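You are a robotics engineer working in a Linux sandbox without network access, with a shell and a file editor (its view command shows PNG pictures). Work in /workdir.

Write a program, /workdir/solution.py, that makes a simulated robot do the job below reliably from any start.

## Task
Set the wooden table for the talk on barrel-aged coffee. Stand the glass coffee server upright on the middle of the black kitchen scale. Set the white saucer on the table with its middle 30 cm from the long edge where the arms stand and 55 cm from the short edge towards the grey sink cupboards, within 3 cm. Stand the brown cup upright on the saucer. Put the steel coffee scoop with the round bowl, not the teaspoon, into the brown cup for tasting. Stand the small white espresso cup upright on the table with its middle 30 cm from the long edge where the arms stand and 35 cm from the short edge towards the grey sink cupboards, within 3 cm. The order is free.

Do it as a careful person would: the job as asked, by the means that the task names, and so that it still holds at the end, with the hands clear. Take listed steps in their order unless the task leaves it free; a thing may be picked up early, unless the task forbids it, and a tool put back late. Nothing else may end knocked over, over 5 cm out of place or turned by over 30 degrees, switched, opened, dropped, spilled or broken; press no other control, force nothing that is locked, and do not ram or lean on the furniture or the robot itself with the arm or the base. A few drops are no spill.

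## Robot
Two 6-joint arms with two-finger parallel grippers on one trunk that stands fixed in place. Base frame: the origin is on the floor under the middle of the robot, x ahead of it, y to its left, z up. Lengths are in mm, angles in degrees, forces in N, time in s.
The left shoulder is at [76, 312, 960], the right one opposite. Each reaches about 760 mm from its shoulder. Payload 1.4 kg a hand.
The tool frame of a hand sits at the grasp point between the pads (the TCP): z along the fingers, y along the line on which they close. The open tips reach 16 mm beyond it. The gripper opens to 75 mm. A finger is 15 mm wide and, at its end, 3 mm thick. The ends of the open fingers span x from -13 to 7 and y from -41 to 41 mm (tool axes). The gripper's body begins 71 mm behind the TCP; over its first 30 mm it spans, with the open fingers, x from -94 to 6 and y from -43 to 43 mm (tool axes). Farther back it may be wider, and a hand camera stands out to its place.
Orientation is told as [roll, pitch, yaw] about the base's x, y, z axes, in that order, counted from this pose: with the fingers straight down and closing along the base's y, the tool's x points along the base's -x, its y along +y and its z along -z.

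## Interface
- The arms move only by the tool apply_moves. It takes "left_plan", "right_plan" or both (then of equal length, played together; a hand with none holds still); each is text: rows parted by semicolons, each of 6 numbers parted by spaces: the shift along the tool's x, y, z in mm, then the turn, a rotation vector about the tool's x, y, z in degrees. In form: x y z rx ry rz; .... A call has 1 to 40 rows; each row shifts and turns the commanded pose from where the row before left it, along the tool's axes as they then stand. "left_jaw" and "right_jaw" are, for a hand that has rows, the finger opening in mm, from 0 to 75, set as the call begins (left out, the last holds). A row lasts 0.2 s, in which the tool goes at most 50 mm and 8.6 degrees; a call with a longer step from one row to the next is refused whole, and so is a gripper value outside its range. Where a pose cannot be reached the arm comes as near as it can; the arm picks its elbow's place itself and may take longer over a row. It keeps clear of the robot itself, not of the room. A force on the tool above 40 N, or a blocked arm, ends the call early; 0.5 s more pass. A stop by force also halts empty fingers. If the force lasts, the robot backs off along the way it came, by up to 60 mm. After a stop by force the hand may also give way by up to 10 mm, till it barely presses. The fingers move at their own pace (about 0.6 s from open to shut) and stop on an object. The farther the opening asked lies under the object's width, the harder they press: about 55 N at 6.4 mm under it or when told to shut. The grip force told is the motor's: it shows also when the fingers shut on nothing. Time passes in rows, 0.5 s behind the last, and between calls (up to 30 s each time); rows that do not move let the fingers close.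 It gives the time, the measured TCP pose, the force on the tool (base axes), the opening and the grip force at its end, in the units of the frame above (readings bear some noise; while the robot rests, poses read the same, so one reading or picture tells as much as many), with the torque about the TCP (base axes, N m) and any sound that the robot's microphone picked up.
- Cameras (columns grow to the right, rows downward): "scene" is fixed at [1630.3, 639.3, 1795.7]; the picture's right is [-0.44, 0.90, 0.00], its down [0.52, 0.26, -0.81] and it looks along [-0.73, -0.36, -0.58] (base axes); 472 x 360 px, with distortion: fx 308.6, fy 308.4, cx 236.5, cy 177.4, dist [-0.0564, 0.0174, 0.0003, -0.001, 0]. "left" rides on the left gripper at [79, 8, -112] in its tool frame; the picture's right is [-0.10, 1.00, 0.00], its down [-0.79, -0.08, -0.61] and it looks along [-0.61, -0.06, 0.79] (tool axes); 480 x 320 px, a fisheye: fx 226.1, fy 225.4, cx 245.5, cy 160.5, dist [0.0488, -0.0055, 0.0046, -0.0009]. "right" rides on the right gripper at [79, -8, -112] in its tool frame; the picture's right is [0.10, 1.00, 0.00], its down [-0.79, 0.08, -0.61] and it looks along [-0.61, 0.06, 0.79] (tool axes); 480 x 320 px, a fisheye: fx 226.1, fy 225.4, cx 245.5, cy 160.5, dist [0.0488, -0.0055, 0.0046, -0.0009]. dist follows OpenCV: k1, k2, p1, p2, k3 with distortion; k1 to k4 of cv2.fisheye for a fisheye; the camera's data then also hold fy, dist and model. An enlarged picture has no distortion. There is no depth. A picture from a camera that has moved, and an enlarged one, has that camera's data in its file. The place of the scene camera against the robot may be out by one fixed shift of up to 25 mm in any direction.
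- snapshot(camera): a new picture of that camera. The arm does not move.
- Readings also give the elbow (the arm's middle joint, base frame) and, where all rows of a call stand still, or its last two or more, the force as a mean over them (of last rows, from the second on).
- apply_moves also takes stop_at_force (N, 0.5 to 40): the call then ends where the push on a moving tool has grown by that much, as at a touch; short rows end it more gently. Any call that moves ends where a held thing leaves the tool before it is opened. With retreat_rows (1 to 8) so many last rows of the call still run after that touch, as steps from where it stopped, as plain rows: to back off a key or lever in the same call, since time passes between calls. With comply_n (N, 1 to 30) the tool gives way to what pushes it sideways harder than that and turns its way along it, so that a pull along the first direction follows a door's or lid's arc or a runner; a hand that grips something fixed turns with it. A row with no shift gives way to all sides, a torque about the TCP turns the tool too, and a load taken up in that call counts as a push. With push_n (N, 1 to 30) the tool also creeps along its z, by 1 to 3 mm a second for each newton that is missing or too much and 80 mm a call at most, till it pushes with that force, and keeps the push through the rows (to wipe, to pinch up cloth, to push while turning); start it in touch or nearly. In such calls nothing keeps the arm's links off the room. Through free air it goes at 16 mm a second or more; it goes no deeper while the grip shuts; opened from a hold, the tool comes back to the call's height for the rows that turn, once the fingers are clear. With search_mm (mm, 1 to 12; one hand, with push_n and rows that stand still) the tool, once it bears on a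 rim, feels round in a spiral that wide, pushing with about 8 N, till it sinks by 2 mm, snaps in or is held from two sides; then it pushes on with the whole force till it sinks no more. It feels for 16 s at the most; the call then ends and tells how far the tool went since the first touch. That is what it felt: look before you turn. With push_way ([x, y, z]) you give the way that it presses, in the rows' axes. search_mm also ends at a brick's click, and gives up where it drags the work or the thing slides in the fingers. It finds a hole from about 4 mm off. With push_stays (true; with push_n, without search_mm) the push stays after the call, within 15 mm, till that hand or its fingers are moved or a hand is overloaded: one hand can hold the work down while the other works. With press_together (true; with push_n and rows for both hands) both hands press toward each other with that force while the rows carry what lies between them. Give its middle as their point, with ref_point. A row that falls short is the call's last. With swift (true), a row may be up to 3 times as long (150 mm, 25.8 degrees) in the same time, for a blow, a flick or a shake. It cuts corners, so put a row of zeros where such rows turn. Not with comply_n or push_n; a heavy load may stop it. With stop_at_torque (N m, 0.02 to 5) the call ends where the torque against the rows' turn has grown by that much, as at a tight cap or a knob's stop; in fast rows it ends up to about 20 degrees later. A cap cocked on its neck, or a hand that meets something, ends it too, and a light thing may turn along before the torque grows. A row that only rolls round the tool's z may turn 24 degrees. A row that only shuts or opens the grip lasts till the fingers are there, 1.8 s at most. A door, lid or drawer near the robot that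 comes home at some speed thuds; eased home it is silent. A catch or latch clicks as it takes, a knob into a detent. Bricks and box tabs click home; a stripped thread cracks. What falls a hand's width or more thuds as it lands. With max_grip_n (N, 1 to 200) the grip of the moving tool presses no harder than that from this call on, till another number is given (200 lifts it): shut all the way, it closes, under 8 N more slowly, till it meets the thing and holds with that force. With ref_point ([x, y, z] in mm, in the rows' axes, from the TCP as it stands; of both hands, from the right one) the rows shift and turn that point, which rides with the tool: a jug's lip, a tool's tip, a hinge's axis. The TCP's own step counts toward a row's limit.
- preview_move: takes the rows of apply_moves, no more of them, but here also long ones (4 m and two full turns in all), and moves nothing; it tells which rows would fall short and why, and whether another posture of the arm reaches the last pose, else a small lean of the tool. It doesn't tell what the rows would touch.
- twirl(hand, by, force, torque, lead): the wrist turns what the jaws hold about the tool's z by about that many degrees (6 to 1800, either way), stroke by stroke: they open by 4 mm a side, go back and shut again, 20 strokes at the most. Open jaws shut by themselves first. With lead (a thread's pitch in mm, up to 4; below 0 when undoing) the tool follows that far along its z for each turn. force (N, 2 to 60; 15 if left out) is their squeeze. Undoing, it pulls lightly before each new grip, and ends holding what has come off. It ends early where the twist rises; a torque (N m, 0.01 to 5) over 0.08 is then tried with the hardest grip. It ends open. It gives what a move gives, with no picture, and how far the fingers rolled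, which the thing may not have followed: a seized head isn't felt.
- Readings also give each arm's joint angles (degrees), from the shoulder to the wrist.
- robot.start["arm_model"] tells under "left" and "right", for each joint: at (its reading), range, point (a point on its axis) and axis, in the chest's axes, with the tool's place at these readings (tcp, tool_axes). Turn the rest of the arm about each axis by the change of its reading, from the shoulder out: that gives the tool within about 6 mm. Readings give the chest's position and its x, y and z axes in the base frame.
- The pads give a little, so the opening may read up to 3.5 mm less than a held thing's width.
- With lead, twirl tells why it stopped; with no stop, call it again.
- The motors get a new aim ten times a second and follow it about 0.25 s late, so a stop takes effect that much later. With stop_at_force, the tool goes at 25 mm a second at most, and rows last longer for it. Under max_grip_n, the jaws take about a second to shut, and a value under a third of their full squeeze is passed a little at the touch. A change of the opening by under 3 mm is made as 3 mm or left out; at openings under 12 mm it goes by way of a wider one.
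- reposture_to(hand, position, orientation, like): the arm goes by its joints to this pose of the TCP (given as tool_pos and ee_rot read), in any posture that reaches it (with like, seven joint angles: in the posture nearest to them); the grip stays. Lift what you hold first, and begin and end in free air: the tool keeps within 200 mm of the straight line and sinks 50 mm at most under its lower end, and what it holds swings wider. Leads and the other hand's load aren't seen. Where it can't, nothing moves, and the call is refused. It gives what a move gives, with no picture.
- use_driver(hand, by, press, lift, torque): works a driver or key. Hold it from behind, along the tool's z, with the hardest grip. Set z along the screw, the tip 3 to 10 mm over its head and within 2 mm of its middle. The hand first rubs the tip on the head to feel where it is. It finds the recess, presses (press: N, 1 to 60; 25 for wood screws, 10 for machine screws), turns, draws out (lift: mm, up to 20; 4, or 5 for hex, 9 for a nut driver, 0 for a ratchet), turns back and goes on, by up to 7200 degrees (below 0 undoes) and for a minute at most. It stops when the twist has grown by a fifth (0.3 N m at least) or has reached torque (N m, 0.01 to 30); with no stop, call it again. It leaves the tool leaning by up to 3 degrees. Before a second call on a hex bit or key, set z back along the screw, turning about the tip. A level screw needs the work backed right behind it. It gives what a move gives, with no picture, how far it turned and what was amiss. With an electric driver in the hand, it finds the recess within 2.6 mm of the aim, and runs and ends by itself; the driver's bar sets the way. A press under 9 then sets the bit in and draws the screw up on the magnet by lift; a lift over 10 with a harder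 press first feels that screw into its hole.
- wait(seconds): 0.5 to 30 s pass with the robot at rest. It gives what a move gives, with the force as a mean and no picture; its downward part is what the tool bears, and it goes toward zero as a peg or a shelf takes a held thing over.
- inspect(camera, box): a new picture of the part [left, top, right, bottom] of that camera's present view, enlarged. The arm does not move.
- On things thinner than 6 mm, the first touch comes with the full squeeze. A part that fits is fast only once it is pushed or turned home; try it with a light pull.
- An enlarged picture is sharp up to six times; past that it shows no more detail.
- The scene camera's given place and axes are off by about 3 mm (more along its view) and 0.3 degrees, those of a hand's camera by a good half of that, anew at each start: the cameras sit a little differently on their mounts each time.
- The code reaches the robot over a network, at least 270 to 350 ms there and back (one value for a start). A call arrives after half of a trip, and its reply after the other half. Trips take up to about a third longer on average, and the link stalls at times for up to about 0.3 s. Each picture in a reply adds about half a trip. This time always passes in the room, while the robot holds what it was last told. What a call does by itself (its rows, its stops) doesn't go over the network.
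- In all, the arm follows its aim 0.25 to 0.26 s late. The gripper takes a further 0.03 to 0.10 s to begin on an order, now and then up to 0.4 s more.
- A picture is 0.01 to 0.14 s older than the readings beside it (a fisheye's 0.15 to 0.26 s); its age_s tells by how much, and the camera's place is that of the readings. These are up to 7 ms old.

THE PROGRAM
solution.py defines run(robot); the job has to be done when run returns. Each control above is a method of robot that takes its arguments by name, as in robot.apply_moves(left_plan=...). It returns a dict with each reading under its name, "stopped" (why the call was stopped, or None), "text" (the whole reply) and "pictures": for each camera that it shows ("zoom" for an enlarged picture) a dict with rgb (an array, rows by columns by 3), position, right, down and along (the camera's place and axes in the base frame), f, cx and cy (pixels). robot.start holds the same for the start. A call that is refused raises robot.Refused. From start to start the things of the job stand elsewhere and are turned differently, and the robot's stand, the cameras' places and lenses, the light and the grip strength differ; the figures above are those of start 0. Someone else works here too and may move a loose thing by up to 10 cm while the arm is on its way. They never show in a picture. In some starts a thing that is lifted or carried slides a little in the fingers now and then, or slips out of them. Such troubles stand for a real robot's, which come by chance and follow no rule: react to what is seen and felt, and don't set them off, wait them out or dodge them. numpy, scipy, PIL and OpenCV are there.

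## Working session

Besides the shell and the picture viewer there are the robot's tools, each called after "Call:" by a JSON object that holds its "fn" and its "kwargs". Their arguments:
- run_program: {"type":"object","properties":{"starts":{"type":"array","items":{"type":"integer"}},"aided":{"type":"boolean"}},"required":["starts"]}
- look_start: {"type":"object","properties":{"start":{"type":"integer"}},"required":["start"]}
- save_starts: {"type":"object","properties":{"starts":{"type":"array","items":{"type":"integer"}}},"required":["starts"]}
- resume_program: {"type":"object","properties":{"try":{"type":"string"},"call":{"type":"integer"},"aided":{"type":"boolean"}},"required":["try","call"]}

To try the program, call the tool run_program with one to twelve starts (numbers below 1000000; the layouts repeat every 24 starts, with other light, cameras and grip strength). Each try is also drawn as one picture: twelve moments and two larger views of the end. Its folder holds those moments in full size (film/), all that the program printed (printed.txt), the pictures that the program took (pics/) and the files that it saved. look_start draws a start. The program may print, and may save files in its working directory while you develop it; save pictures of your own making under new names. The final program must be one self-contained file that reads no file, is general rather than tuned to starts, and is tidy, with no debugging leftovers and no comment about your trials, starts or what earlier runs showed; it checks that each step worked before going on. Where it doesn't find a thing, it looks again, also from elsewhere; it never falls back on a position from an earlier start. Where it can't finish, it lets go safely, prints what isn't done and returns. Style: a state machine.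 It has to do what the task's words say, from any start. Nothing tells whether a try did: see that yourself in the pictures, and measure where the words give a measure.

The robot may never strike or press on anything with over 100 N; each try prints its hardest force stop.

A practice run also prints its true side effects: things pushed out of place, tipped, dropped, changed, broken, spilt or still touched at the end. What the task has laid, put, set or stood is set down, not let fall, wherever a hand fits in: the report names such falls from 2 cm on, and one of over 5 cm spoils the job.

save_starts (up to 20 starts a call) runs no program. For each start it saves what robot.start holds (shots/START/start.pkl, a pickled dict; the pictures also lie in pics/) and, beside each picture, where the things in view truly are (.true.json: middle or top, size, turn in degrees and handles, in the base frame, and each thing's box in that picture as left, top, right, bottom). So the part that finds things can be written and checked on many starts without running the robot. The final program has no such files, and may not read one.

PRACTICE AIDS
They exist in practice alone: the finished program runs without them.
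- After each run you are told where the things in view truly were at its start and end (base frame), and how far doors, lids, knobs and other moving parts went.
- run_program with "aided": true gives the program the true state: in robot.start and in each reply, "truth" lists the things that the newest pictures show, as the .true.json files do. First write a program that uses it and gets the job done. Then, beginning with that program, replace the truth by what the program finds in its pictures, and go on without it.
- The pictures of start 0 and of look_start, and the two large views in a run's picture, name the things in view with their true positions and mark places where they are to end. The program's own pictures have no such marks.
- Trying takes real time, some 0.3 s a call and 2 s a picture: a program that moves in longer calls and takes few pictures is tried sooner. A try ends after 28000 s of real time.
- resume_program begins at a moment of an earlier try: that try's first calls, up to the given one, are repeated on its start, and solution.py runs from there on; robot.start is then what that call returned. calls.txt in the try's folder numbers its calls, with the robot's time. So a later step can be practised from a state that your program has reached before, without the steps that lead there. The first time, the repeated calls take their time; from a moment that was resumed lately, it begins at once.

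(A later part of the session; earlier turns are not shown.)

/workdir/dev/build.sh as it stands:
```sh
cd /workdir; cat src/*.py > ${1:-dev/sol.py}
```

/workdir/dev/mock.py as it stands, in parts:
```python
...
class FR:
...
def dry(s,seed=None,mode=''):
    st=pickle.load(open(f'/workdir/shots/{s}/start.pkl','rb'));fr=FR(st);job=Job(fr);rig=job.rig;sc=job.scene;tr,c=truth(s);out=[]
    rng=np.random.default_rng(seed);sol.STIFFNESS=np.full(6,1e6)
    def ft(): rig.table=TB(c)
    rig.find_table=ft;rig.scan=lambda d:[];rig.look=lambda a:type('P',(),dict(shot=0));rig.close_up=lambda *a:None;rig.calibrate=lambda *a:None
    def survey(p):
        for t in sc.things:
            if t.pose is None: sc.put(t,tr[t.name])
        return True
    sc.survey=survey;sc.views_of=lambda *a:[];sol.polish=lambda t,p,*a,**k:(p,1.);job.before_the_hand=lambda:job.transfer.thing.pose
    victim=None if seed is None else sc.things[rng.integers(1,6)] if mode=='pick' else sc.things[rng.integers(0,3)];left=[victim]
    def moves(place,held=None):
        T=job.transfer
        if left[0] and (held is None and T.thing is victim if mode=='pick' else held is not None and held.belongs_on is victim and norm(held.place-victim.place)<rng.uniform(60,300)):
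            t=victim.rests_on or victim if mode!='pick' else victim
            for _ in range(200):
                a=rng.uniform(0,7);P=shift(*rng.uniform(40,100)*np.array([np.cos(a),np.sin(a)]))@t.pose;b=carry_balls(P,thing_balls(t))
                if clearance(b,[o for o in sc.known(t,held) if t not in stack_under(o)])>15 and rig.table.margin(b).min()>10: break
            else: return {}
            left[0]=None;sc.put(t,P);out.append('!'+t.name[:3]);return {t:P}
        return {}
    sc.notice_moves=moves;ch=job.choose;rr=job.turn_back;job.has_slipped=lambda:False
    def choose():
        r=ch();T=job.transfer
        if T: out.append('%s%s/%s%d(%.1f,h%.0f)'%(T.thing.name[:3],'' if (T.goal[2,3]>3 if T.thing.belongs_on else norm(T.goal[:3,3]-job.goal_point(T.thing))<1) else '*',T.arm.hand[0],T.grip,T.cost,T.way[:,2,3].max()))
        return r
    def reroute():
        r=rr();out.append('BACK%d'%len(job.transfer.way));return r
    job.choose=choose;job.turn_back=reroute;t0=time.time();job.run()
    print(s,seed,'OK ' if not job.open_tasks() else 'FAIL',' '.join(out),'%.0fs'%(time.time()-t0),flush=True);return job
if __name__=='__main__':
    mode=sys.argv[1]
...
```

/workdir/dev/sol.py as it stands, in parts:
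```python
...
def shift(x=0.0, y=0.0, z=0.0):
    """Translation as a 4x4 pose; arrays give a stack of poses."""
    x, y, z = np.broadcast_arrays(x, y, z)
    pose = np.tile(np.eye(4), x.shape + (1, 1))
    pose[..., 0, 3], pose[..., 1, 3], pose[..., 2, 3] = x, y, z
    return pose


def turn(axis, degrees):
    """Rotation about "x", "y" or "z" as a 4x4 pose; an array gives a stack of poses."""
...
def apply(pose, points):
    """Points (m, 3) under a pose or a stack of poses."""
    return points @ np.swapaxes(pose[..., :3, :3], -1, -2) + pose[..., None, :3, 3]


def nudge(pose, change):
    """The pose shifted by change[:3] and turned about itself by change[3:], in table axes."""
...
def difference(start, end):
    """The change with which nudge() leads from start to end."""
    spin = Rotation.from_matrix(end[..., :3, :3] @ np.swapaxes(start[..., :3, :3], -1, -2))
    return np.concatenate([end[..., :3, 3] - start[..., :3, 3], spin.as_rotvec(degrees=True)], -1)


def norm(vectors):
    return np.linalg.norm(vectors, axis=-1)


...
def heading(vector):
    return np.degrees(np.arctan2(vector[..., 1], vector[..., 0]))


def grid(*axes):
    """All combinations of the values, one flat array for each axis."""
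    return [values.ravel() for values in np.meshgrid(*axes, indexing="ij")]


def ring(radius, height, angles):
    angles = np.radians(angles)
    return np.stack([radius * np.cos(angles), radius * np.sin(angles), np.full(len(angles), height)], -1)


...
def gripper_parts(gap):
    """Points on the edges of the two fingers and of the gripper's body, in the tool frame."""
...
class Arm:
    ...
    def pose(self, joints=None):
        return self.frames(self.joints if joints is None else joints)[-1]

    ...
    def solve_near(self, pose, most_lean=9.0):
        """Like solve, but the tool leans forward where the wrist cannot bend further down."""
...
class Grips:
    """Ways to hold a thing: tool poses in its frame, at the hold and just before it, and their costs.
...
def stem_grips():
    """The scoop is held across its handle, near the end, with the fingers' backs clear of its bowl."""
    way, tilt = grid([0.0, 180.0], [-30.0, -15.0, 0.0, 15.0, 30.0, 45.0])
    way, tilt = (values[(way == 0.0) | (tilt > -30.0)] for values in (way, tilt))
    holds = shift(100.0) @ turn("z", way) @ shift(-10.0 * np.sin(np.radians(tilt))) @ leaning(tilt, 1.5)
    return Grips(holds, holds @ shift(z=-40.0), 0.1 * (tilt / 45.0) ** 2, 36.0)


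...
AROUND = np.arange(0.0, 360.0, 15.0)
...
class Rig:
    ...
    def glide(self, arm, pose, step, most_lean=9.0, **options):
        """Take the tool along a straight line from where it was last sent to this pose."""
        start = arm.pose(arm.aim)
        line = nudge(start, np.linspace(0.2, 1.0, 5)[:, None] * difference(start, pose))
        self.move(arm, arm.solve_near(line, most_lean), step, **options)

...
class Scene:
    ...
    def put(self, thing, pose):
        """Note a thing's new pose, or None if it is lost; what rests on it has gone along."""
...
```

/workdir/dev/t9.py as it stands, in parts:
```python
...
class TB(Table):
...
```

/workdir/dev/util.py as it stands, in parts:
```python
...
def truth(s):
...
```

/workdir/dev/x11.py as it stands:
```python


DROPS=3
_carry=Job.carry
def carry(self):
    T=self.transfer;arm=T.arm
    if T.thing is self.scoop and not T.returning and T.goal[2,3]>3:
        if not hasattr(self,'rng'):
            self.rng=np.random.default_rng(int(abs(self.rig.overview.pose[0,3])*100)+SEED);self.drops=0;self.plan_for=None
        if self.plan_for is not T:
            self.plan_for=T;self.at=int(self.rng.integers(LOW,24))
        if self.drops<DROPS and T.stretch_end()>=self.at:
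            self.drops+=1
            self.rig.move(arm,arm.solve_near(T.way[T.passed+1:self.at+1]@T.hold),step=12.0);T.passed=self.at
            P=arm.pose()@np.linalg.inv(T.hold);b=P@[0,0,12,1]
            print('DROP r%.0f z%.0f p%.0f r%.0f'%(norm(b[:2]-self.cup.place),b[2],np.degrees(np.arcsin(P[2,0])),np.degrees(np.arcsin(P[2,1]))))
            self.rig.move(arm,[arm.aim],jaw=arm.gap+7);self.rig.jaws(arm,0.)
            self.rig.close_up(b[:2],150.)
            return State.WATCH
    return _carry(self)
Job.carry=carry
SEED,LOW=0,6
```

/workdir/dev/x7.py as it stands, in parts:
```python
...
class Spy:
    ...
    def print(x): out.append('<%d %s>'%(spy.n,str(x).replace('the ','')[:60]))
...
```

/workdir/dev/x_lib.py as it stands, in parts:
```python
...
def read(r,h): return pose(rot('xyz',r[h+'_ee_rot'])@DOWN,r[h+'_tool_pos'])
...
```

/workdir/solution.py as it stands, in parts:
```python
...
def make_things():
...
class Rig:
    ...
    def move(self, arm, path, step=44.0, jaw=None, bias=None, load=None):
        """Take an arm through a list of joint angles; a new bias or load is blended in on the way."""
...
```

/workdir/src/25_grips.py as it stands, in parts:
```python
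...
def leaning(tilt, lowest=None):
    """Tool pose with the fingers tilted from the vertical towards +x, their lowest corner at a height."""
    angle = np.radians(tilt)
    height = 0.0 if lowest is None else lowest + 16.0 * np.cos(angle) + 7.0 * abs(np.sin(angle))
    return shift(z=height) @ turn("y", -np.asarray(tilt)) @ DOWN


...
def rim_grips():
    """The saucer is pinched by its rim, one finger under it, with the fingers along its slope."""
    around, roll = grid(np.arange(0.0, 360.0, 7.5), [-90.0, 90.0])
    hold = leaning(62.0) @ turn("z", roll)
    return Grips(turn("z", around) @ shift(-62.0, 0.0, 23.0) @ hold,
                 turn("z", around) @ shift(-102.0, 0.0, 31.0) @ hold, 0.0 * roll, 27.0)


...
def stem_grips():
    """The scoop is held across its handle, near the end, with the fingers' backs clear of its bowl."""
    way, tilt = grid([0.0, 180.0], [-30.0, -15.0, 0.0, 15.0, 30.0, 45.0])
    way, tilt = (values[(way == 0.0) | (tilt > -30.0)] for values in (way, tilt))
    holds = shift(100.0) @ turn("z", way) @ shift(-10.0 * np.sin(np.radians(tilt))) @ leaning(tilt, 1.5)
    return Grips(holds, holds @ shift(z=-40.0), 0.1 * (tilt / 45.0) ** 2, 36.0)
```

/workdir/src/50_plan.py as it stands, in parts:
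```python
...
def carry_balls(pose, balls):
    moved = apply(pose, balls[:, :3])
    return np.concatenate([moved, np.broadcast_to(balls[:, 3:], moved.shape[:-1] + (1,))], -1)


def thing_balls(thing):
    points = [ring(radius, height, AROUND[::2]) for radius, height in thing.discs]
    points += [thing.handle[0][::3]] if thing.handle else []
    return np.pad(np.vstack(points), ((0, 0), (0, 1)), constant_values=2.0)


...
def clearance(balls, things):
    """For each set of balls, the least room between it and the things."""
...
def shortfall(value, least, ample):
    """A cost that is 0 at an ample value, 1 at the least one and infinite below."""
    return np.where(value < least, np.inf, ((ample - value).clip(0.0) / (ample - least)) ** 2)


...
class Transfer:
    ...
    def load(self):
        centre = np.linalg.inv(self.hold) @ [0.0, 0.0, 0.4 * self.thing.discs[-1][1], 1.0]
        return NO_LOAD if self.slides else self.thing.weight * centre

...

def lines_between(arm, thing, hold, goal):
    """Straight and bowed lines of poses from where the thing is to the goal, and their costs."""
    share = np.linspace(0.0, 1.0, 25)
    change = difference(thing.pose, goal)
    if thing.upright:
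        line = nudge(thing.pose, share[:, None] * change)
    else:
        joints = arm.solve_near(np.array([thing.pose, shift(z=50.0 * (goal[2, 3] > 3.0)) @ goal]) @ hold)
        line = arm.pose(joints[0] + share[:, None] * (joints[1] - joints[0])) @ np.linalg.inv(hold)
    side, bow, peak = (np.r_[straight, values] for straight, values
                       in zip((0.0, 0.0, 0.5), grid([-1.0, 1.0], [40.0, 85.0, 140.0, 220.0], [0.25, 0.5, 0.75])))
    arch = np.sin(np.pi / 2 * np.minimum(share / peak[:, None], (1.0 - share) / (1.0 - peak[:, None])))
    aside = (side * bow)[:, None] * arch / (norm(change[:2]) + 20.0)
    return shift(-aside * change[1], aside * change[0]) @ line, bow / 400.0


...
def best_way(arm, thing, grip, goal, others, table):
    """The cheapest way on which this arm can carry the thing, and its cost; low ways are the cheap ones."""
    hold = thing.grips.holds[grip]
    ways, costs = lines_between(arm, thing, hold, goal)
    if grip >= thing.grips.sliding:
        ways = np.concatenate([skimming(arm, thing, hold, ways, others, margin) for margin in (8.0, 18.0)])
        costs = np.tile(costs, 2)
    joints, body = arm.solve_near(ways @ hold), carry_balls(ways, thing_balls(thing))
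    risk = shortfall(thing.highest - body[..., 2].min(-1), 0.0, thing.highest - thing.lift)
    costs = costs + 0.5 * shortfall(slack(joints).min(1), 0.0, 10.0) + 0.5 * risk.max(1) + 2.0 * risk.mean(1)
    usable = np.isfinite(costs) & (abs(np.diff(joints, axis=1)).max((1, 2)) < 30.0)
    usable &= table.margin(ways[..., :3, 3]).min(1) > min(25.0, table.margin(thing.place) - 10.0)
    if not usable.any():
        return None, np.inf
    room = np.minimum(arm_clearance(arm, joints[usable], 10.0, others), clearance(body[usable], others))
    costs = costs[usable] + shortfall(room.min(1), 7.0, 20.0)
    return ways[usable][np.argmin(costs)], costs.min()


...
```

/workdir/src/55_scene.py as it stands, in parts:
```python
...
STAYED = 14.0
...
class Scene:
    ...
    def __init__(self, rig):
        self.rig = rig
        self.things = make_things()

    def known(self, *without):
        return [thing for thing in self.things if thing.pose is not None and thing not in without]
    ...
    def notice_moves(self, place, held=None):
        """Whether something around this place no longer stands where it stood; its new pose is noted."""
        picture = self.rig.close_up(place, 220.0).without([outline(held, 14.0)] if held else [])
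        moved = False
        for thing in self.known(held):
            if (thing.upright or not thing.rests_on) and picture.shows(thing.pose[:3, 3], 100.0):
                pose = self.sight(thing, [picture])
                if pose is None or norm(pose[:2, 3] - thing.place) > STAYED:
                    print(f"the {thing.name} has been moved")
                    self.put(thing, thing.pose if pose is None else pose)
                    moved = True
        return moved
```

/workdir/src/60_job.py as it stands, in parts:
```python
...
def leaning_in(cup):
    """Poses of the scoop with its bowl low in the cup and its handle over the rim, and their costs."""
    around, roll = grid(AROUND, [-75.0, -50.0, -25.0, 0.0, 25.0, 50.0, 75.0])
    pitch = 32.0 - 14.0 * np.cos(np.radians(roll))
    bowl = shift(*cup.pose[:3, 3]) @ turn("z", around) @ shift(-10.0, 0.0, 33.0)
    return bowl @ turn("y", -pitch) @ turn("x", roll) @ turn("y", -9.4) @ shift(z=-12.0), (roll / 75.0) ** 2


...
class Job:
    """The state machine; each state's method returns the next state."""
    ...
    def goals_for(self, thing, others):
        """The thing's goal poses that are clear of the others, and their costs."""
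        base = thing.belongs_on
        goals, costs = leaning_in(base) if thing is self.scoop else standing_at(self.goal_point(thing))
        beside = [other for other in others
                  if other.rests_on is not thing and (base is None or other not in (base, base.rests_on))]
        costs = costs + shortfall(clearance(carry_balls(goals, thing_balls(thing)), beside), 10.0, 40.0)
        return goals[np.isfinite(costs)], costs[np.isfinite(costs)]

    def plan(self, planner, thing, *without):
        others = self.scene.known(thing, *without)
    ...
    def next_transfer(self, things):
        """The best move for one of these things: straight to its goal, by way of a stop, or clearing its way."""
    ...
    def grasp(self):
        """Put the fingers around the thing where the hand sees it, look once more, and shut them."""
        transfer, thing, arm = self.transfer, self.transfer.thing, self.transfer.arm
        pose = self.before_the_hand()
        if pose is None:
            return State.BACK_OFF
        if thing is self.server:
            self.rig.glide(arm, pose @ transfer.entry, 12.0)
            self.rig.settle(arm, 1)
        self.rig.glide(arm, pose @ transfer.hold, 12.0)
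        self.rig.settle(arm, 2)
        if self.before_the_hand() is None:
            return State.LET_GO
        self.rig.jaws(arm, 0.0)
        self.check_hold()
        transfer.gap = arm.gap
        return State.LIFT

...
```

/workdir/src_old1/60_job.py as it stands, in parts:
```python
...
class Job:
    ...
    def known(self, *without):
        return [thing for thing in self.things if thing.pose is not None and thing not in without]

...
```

View /workdir/dev/m.png

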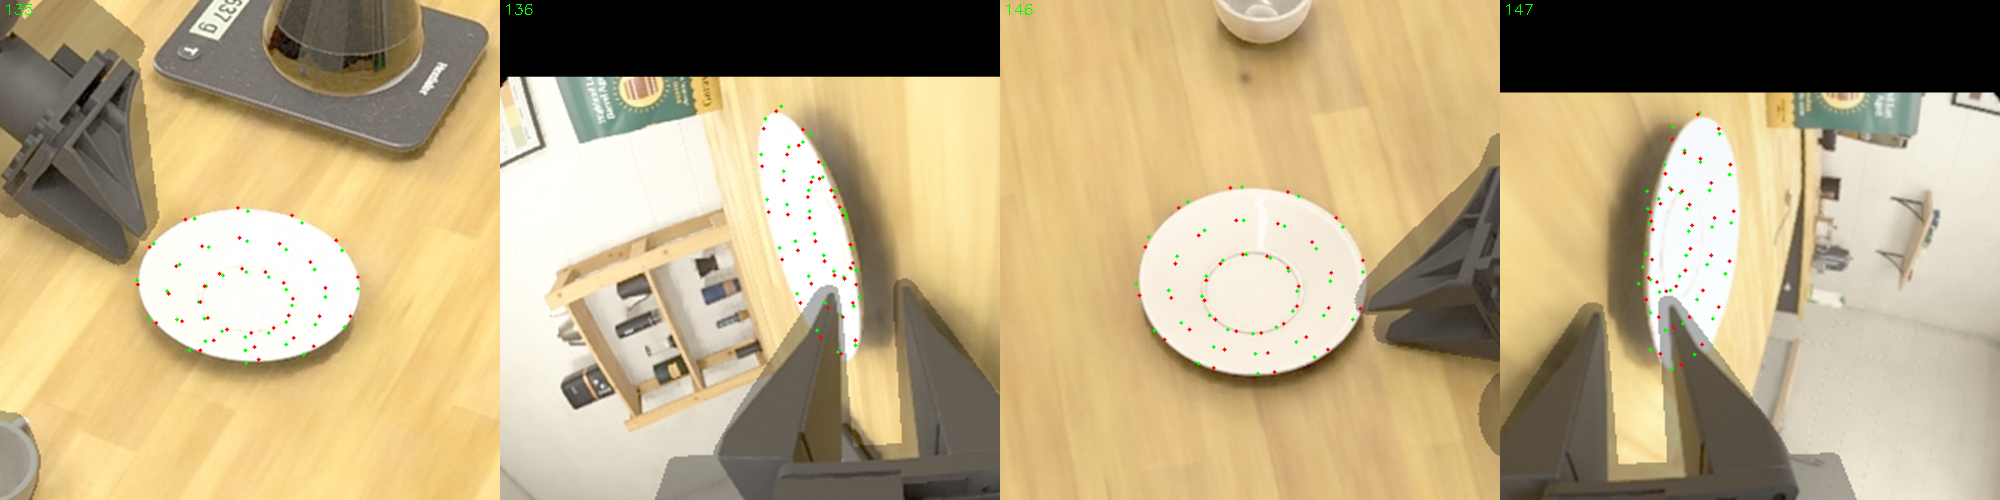

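```bash
cd /workdir && rm -rf src_old5 && cp -r src src_old5 && python3 - <<'EOF'
import re
def sub(f,a,b):
    s=open(f).read();assert s.count(a)==1,(f,a,s.count(a));open(f,'w').write(s.replace(a,b))
sub('src/60_job.py','''        if thing is self.server:
            self.rig.glide(arm, pose @ transfer.entry, 12.0)
''','''        if thing in (self.server, self.saucer):
            self.rig.glide(arm, pose @ transfer.entry, 12.0)
''')
sub('src/25_grips.py','shift(-102.0, 0.0, 31.0)','shift(-102.0, 0.0, 33.0)')
sub('src/50_plan.py','''def lines_between(arm, thing, hold, goal):
    """Straight and bowed lines of poses from where the thing is to the goal, and their costs."""
    share = np.linspace(0.0, 1.0, 25)
    change = difference(thing.pose, goal)
    if thing.upright:
        line = nudge(thing.pose, share[:, None] * change)
    else:
        joints = arm.solve_near(np.array([thing.pose, shift(z=50.0 * (goal[2, 3] > 3.0)) @ goal]) @ hold)
        line = arm.pose(joints[0] + share[:, None] * (joints[1] - joints[0])) @ np.linalg.inv(hold)
''','''def run_up(goals):
    """Poses from which the scoop comes to its goals in the cup bowl first, starting outside the saucer."""
    back = ring(1.0, 0.0, np.ravel(heading(goals[..., :3, 0]))).reshape(goals.shape[:-2] + (3,))
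    return shift(*np.moveaxis(np.multiply.outer(np.linspace(125.0, 0.0, 8), back), -1, 0)) @ goals


def footprint_room(thing, poses, others):
    """Room between the thing at these poses and the others, as seen from above."""
    return clearance(carry_balls(poses, thing_balls(thing)) * [1.0, 1.0, 0.0, 1.0], others)


def lines_between(arm, thing, hold, goal):
    """Straight and bowed lines of poses from where the thing is to the goal, and their costs."""
    share = np.linspace(0.0, 1.0, 25)
    change = difference(thing.pose, goal)
    if thing.upright:
        line = nudge(thing.pose, share[:, None] * change)
    else:
        joints = arm.solve_near(np.array([thing.pose, goal]) @ hold)
        line = arm.pose(joints[0] + share[:, None] * (joints[1] - joints[0])) @ np.linalg.inv(hold)
''')
sub('src/50_plan.py','''    ways, costs = lines_between(arm, thing, hold, goal)
''','''    ending = goal[None] if thing.upright or goal[2, 3] < 3.0 else run_up(goal)
    ways, costs = lines_between(arm, thing, hold, ending[0])
    if not thing.upright:
        costs = costs + 6.0 * (1.0 - footprint_room(thing, ways, others) / 25.0).clip(0.0, 1.0).mean(1)
    ways = np.concatenate([ways, np.tile(ending[1:], (len(ways), 1, 1, 1))], 1)
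''')
sub('src/60_job.py','''        costs = costs + shortfall(clearance(carry_balls(goals, thing_balls(thing)), beside), 10.0, 40.0)
''','''        costs = costs + shortfall(clearance(carry_balls(goals, thing_balls(thing)), beside), 10.0, 40.0)
        if thing is self.scoop:
            costs = costs + 2.0 * (footprint_room(thing, run_up(goals), beside) < 15.0).mean(0)
''')
EOF
bash dev/build.sh; cat > dev/t65.py <<'EOF'
# scoop plans from the end states
from t9 import *
from mock import FR
W={**pickle.load(open('w0.pkl','rb')),**pickle.load(open('w1.pkl','rb'))}
def setup(s):
    st=pickle.load(open(f'/workdir/shots/{s}/start.pkl','rb'));job=Job(FR(st));tr,c=truth(s);job.rig.table=TB(c)
    snap=[w for w in W[s] if w[0]=='scoop'][0][2]
    for t in job.scene.things: t.pose=snap[t.name][0].copy();t.rests_on=t.belongs_on if snap[t.name][1] else None
    return job
def flat(thing,poses,others): return clearance(carry_balls(poses,thing_balls(thing))*[1,1,0,1],others)
def exposure(job,way):
    b=(way@[0,0,12,1])[:,:3];d=np.r_[0,norm(np.diff(b,axis=0))];room=flat(job.scoop,way,job.scene.known(job.scoop))
    inside=norm(b[:,:2]-job.cup.place)<15
    return d.sum(),d[(room<8)&~inside].sum()
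if __name__=='__main__':
    tot=[]
    for s in map(int,sys.argv[1:]):
        job=setup(s);t0=time.time();out=[];L=E=0
        old=np.sum([exposure(job,w[1]) for w in W[s] if w[0]=='scoop'],0)
        for k in range(3):
            T=job.next_transfer([job.scoop])
            if T is None: out.append('NONE');break
            l,e=exposure(job,T.way);L+=l;E+=e
            out.append('%s%s%d c%.1f yaw%.0f>%.0f roll%.0f'%(T.thing.name[:3],T.arm.hand[0],T.grip,T.cost,heading(T.start[:,0]),heading(T.goal[:,0]),np.degrees(np.arcsin(T.goal[2,1]))))
            job.scene.put(T.thing,T.goal)
            if T.goal[2,3]>3:break
        tot.append([*old,L,E]);print(s,'old %.0f/%.0f new %.0f/%.0f'%(old[1],old[0],E,L),out,'%.0fs'%(time.time()-t0),flush=True)
    print(np.mean(tot,0))
EOF
cd dev; python3 t65.py $(seq 0 23)
```

```text
0 old 321/445 new 120/565 ['scol0 c0.6 yaw-85>124 roll-24'] 1s
1 old 271/528 new 120/676 ['scol1 c2.1 yaw77>101 roll-58'] 1s
2 old 381/515 new 120/559 ['scol6 c3.0 yaw124>113 roll-45'] 0s
3 old 233/415 new 120/568 ['scol3 c1.8 yaw-48>-143 roll45'] 0s
4 old 147/493 new 118/443 ['scol1 c1.5 yaw117>116 roll-58'] 1s
5 old 273/569 new 120/703 ['scol3 c1.5 yaw47>-143 roll45'] 1s
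6 old 333/414 new 96/633 ['scol1 c0.9 yaw132>-158 roll45'] 2s
7 old 281/785 new 95/835 ['scol7 c1.3 yaw58>-120 roll0', 'scor10 c1.0 yaw-120>158 roll-45'] 1s
8 old 104/508 new 118/522 ['scol10 c1.6 yaw92>-176 roll58'] 2s
9 old 185/519 new 118/508 ['scol2 c1.6 yaw2>116 roll-58'] 1s
10 old 415/595 new 118/630 ['scol2 c1.9 yaw64>101 roll-58'] 1s
11 old 130/694 new 120/661 ['scol4 c0.6 yaw33>-60 roll0', 'scol2 c0.8 yaw-60>98 roll-45'] 2s
12 old 273/510 new 120/516 ['scol9 c1.0 yaw-121>128 roll-45'] 1s
13 old 175/531 new 120/456 ['scol2 c0.8 yaw137>113 roll-45'] 1s
14 old 135/558 new 118/588 ['scol1 c1.4 yaw-101>101 roll-58'] 1s
15 old 343/567 new 120/581 ['scol10 c1.1 yaw-120>143 roll-45'] 1s
16 old 250/407 new 120/419 ['scor9 c0.9 yaw-141>143 roll-45'] 1s
17 old 228/476 new 120/548 ['scol3 c1.0 yaw46>79 roll-24'] 1s
18 old 195/567 new 120/535 ['scol5 c0.4 yaw83>120 roll0', 'scol2 c1.0 yaw120>113 roll-45'] 2s
19 old 277/355 new 118/498 ['scol1 c1.8 yaw71>-176 roll58'] 1s
20 old 419/579 new 120/667 ['scol3 c1.3 yaw-52>83 roll-45'] 2s
21 old 221/484 new 118/643 ['scol1 c1.0 yaw122>-158 roll45'] 2s
22 old 309/582 new 120/632 ['scol1 c0.8 yaw-101>98 roll-45'] 2s
23 old 284/439 new 118/571 ['scol3 c2.4 yaw-35>-146 roll58'] 0s
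[522.3 257.5 581.5 117.2]
```

```bash
cd /workdir/dev && cat > t66.py <<'EOF'
from t65 import *
import sol
def rolled(rolls,opening):
    base=stem_grips();rod=shift(100.,0,11.7);H=[];C=[]
    for r in rolls:
        h=rod@turn('x',r)@np.linalg.inv(rod)@base.holds
        low=np.min([apply(h,p)[...,2].min(-1) for p in gripper_parts(opening)[:2]],0)
        if r: h=h@shift(z=-(0.5-low)/-h[:,2,2])
        H.append(h);C.append(base.costs+0.8*(r!=0))
    H=np.concatenate(H);return Grips(H,H@shift(z=-40.),np.concatenate(C),opening)
def solve(job,P):
    job.scene.put(job.scoop,P);n=0
    for k in range(3):
        T=job.next_transfer([job.scoop]);n+=1
        if T is None or T.thing is not job.scoop: return 0
        job.scene.put(T.thing,T.goal)
        if T.goal[2,3]>3:return n
    return 0
rng=np.random.default_rng(int(sys.argv[1]));res=[]
for s in map(int,sys.argv[1:]):
    job=setup(s);ways=[]
    while not job.scoop.rests_on:
        T=job.next_transfer([job.scoop]);ways.append(T.way);job.scene.put(job.scoop,T.goal)
    way=ways[-1];out=[]
    for k in (10,16,21,24,24,24):
        for _ in range(50):
            P=shift(*(way[k,:2,3]+rng.normal(0,12 if k<24 else 25,2)))@turn('z',heading(way[k,:,0])+rng.normal(0,10 if k<24 else 25))
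            if flat(job.scoop,P[None],job.scene.known(job.scoop))[0]>-2:break
        r=[]
        for g in (stem_grips(),rolled([0,-15,15],30.)):
            job.scoop.grips=g;r.append(solve(job,P))
        res.append(r);out.append('%d%d'%tuple(r))
    print(s,out,flush=True)
print((np.array(res)==0).mean(0))
EOF
(OMP_NUM_THREADS=1 python3 t66.py $(seq 0 11) > w0.txt & OMP_NUM_THREADS=1 python3 t66.py $(seq 12 23) > w1.txt; wait); cat w0.txt w1.txt
```

```text
0 ['11', '11', '00', '11', '11', '11']
1 ['11', '11', '21', '01', '00', '00']
2 ['11', '11', '11', '11', '11', '11']
3 ['11', '11', '11', '11', '00', '11']
4 ['11', '00', '11', '11', '00', '11']
5 ['11', '11', '11', '11', '11', '11']
6 ['11', '11', '11', '11', '11', '11']
7 ['11', '11', '11', '11', '11', '11']
8 ['11', '11', '11', '11', '11', '11']
9 ['22', '01', '01', '01', '01', '11']
10 ['11', '11', '00', '00', '00', '11']
11 ['11', '11', '01', '01', '01', '01']
[0.2 0.1]
12 ['11', '11', '11', '11', '11', '11']
13 ['11', '11', '11', '01', '01', '11']
14 ['22', '02', '00', '00', '00', '00']
15 ['11', '11', '11', '11', '11', '11']
16 ['11', '11', '11', '11', '00', '00']
17 ['11', '11', '01', '01', '00', '00']
18 ['11', '11', '00', '00', '00', '11']
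19 ['11', '11', '11', '11', '11', '11']
20 ['11', '22', '00', '00', '00', '00']
21 ['11', '21', '11', '11', '11', '11']
22 ['11', '00', '01', '11', '01', '11']
23 ['11', '11', '11', '11', '11', '11']
[0.3 0.2]
```

```bash
cd /workdir && python3 - <<'EOF'
def sub(f,a,b):
    s=open(f).read();assert s.count(a)==1,(f,a,s.count(a));open(f,'w').write(s.replace(a,b))
sub('src/60_job.py','around, roll = grid(AROUND, [-75.0, -50.0, -25.0, 0.0, 25.0, 50.0, 75.0])','around, roll = grid(np.arange(135.0, 226.0, 7.5), np.arange(-75.0, 76.0, 15.0))')
EOF
bash dev/build.sh; cd dev; (OMP_NUM_THREADS=1 python3 t65.py $(seq 0 11) > w0.txt & OMP_NUM_THREADS=1 python3 t65.py $(seq 12 23) > w1.txt; wait); cat w0.txt w1.txt; (OMP_NUM_THREADS=1 python3 t66.py $(seq 0 11) > w0.txt & OMP_NUM_THREADS=1 python3 t66.py $(seq 12 23) > w1.txt; wait); cat w0.txt w1.txt | grep -e "'0" -e '^\['
```

```text
0 old 321/445 new 119/503 ['scol10 c0.6 yaw-85>168 roll-14'] 2s
1 old 271/528 new 118/689 ['scol1 c2.1 yaw77>-153 roll58'] 1s
2 old 381/515 new 119/577 ['scol6 c1.6 yaw124>-90 roll0', 'scol10 c0.6 yaw-90>145 roll-14'] 3s
3 old 233/415 new 119/550 ['scol3 c1.9 yaw-48>-152 roll52'] 0s
4 old 147/493 new 119/571 ['scol0 c1.1 yaw117>178 roll52'] 1s
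5 old 273/569 new 121/670 ['scol3 c1.5 yaw47>-152 roll52'] 1s
6 old 333/414 new 94/624 ['scol0 c0.9 yaw132>-165 roll41'] 1s
7 old 281/785 new 120/827 ['scol7 c1.1 yaw58>-120 roll0', 'scor10 c1.0 yaw-120>143 roll-41'] 1s
8 old 104/508 new 118/535 ['scol9 c1.6 yaw92>-168 roll58'] 1s
9 old 185/519 new 119/591 ['scol2 c1.4 yaw2>-159 roll52'] 1s
10 old 415/595 new 193/629 ['scol2 c2.9 yaw64>-159 roll52'] 1s
11 old 130/694 new 120/767 ['scol4 c0.7 yaw33>-60 roll0', 'scol1 c0.8 yaw-60>-140 roll28'] 2s
[539.9 256.1 627.5 123.2]
12 old 273/510 new 122/605 ['scol10 c1.0 yaw-121>-173 roll41'] 1s
13 old 175/531 new 120/464 ['scol10 c0.9 yaw137>143 roll-41'] 1s
14 old 135/558 new 118/698 ['scol2 c1.5 yaw-101>-153 roll58'] 1s
15 old 343/567 new 120/638 ['scol10 c1.0 yaw-120>180 roll41'] 1s
16 old 250/407 new 120/418 ['scor9 c0.8 yaw-141>143 roll-41'] 1s
17 old 228/476 new 117/723 ['scol3 c0.4 yaw46>120 roll0', 'scol1 c0.8 yaw120>-140 roll28'] 2s
18 old 195/567 new 117/733 ['scol5 c0.6 yaw83>120 roll0', 'scol1 c0.8 yaw120>-140 roll28'] 2s
19 old 277/355 new 119/535 ['scol1 c1.4 yaw71>-174 roll52'] 1s
20 old 419/579 new 119/703 ['scol3 c1.5 yaw-52>-152 roll52'] 1s
21 old 221/484 new 120/646 ['scol0 c0.9 yaw122>-165 roll41'] 1s
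22 old 309/582 new 120/668 ['scol0 c0.9 yaw-101>-165 roll41'] 1s
23 old 284/439 new 119/572 ['scol3 c1.5 yaw-35>-144 roll52'] 0s
[504.7 258.9 617.  119.2]
7 ['11', '11', '11', '11', '11', '02']
10 ['00', '21', '11', '11', '11', '11']
[0. 0.]
16 ['11', '11', '11', '00', '11', '11']
[0. 0.]
```

```bash
cd /workdir && python3 - <<'EOF'
def sub(f,a,b):
    s=open(f).read();assert s.count(a)==1,(f,a,s.count(a));open(f,'w').write(s.replace(a,b))
sub('src/25_grips.py','''    way, tilt = grid([0.0, 180.0], [-30.0, -15.0, 0.0, 15.0, 30.0, 45.0])
    way, tilt = (values[(way == 0.0) | (tilt > -30.0)] for values in (way, tilt))
    holds = shift(100.0) @ turn("z", way) @ shift(-10.0 * np.sin(np.radians(tilt))) @ leaning(tilt, 1.5)
    return Grips(holds, holds @ shift(z=-40.0), 0.1 * (tilt / 45.0) ** 2, 36.0)
''','''    roll, way, tilt = grid([0.0, -15.0, 15.0], [0.0, 180.0], [-30.0, -15.0, 0.0, 15.0, 30.0, 45.0])
    roll, way, tilt = (values[(way == 0.0) | (tilt > -30.0)] for values in (roll, way, tilt))
    stem = shift(100.0, 0.0, 12.0) @ turn("x", roll) @ turn("z", way)
    holds = stem @ shift(-10.0 * np.sin(np.radians(tilt))) @ leaning(tilt, abs(roll) / 4.0 - 10.5)
    return Grips(holds, holds @ shift(z=-40.0), 0.1 * (tilt / 45.0) ** 2 + abs(roll) / 10.0, 32.0)
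''')
sub('src/55_scene.py','''        """Whether something around this place no longer stands where it stood; its new pose is noted."""
''','''        """Whether something around this place no longer stands where it stood; its new pose is noted.

        A thing that is not seen anywhere counts only once, as it may just be hard to make out beside the arm.
        """
''')
sub('src/55_scene.py','''                if pose is None or norm(pose[:2, 3] - thing.place) > STAYED:
                    print(f"the {thing.name} has been moved")
                    self.put(thing, thing.pose if pose is None else pose)
                    moved = True
''','''                if pose is None and thing.upright and thing not in self.missed:
                    print(f"the {thing.name} is not seen in its place")
                    self.missed.append(thing)
                    moved = True
                elif pose is not None and norm(pose[:2, 3] - thing.place) > STAYED:
                    print(f"the {thing.name} has been moved")
                    self.put(thing, pose)
                    moved = True
''')
sub('src/55_scene.py','''        self.things = make_things()
''','''        self.things = make_things()
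        self.missed = []
''')
sub('dev/x11.py','self.at=int(self.rng.integers(LOW,24))','self.at=int(self.rng.integers(LOW,HIGH))')
sub('dev/x11.py','SEED,LOW=0,6','SEED,LOW,HIGH=0,23,31')
sub('dev/x11.py','''            self.rig.move(arm,arm.solve_near(T.way[T.passed+1:self.at+1]@T.hold),step=12.0);T.passed=self.at
''','''            way=T.way[T.passed:self.at+1].copy();way[-1]=nudge(way[-2],self.rng.uniform(.3,1)*difference(way[-2],way[-1]))
            self.rig.move(arm,arm.solve_near(way[1:]@T.hold),step=12.0);T.passed=self.at
''')
EOF
cat src/*.py dev/x7.py dev/x11.py > solution.py; bash dev/build.sh; cd dev; python3 - <<'EOF'
from util import *
g=stem_grips();print(np.min([apply(g.holds,p)[...,2].min(-1) for p in gripper_parts(32.)[:2]],0))
EOF
python3 mock.py none 0 7 10 17
```

```text
[ 0.1  0.3  0.5  0.5  0.6  0.8  0.3  0.5  0.5  0.6  0.8 -0.9 -0.7 -0.5 -0.5 -0.4 -0.2 -0.7 -0.5 -0.5 -0.4 -0.2 -0.9 -0.7 -0.5 -0.5 -0.4 -0.2 -0.7 -0.5 -0.5 -0.4 -0.2]
0 None OK  esp/l146(0.0,h13) ser/l21(2.1,h42) sau/l38(0.5,h17) bro/l104(0.2,h39) sco/l10(0.6,h94) 5s
7 None OK  esp/r107(0.2,h13) ser/l15(2.3,h42) sau/r24(0.3,h20) bro/r35(0.4,h39) sco*/l7(1.1,h17) sco/r10(1.0,h99) 5s
10 None OK  esp/r57(0.0,h13) ser/l11(1.0,h42) sau/l29(0.1,h17) bro/r64(0.3,h39) sco/l2(2.9,h101) 6s
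17 None OK  esp/r3(0.0,h13) ser/l14(3.3,h42) sau/l84(0.1,h17) bro/l44(0.2,h39) sco/l25(4.5,h101) 3s
```

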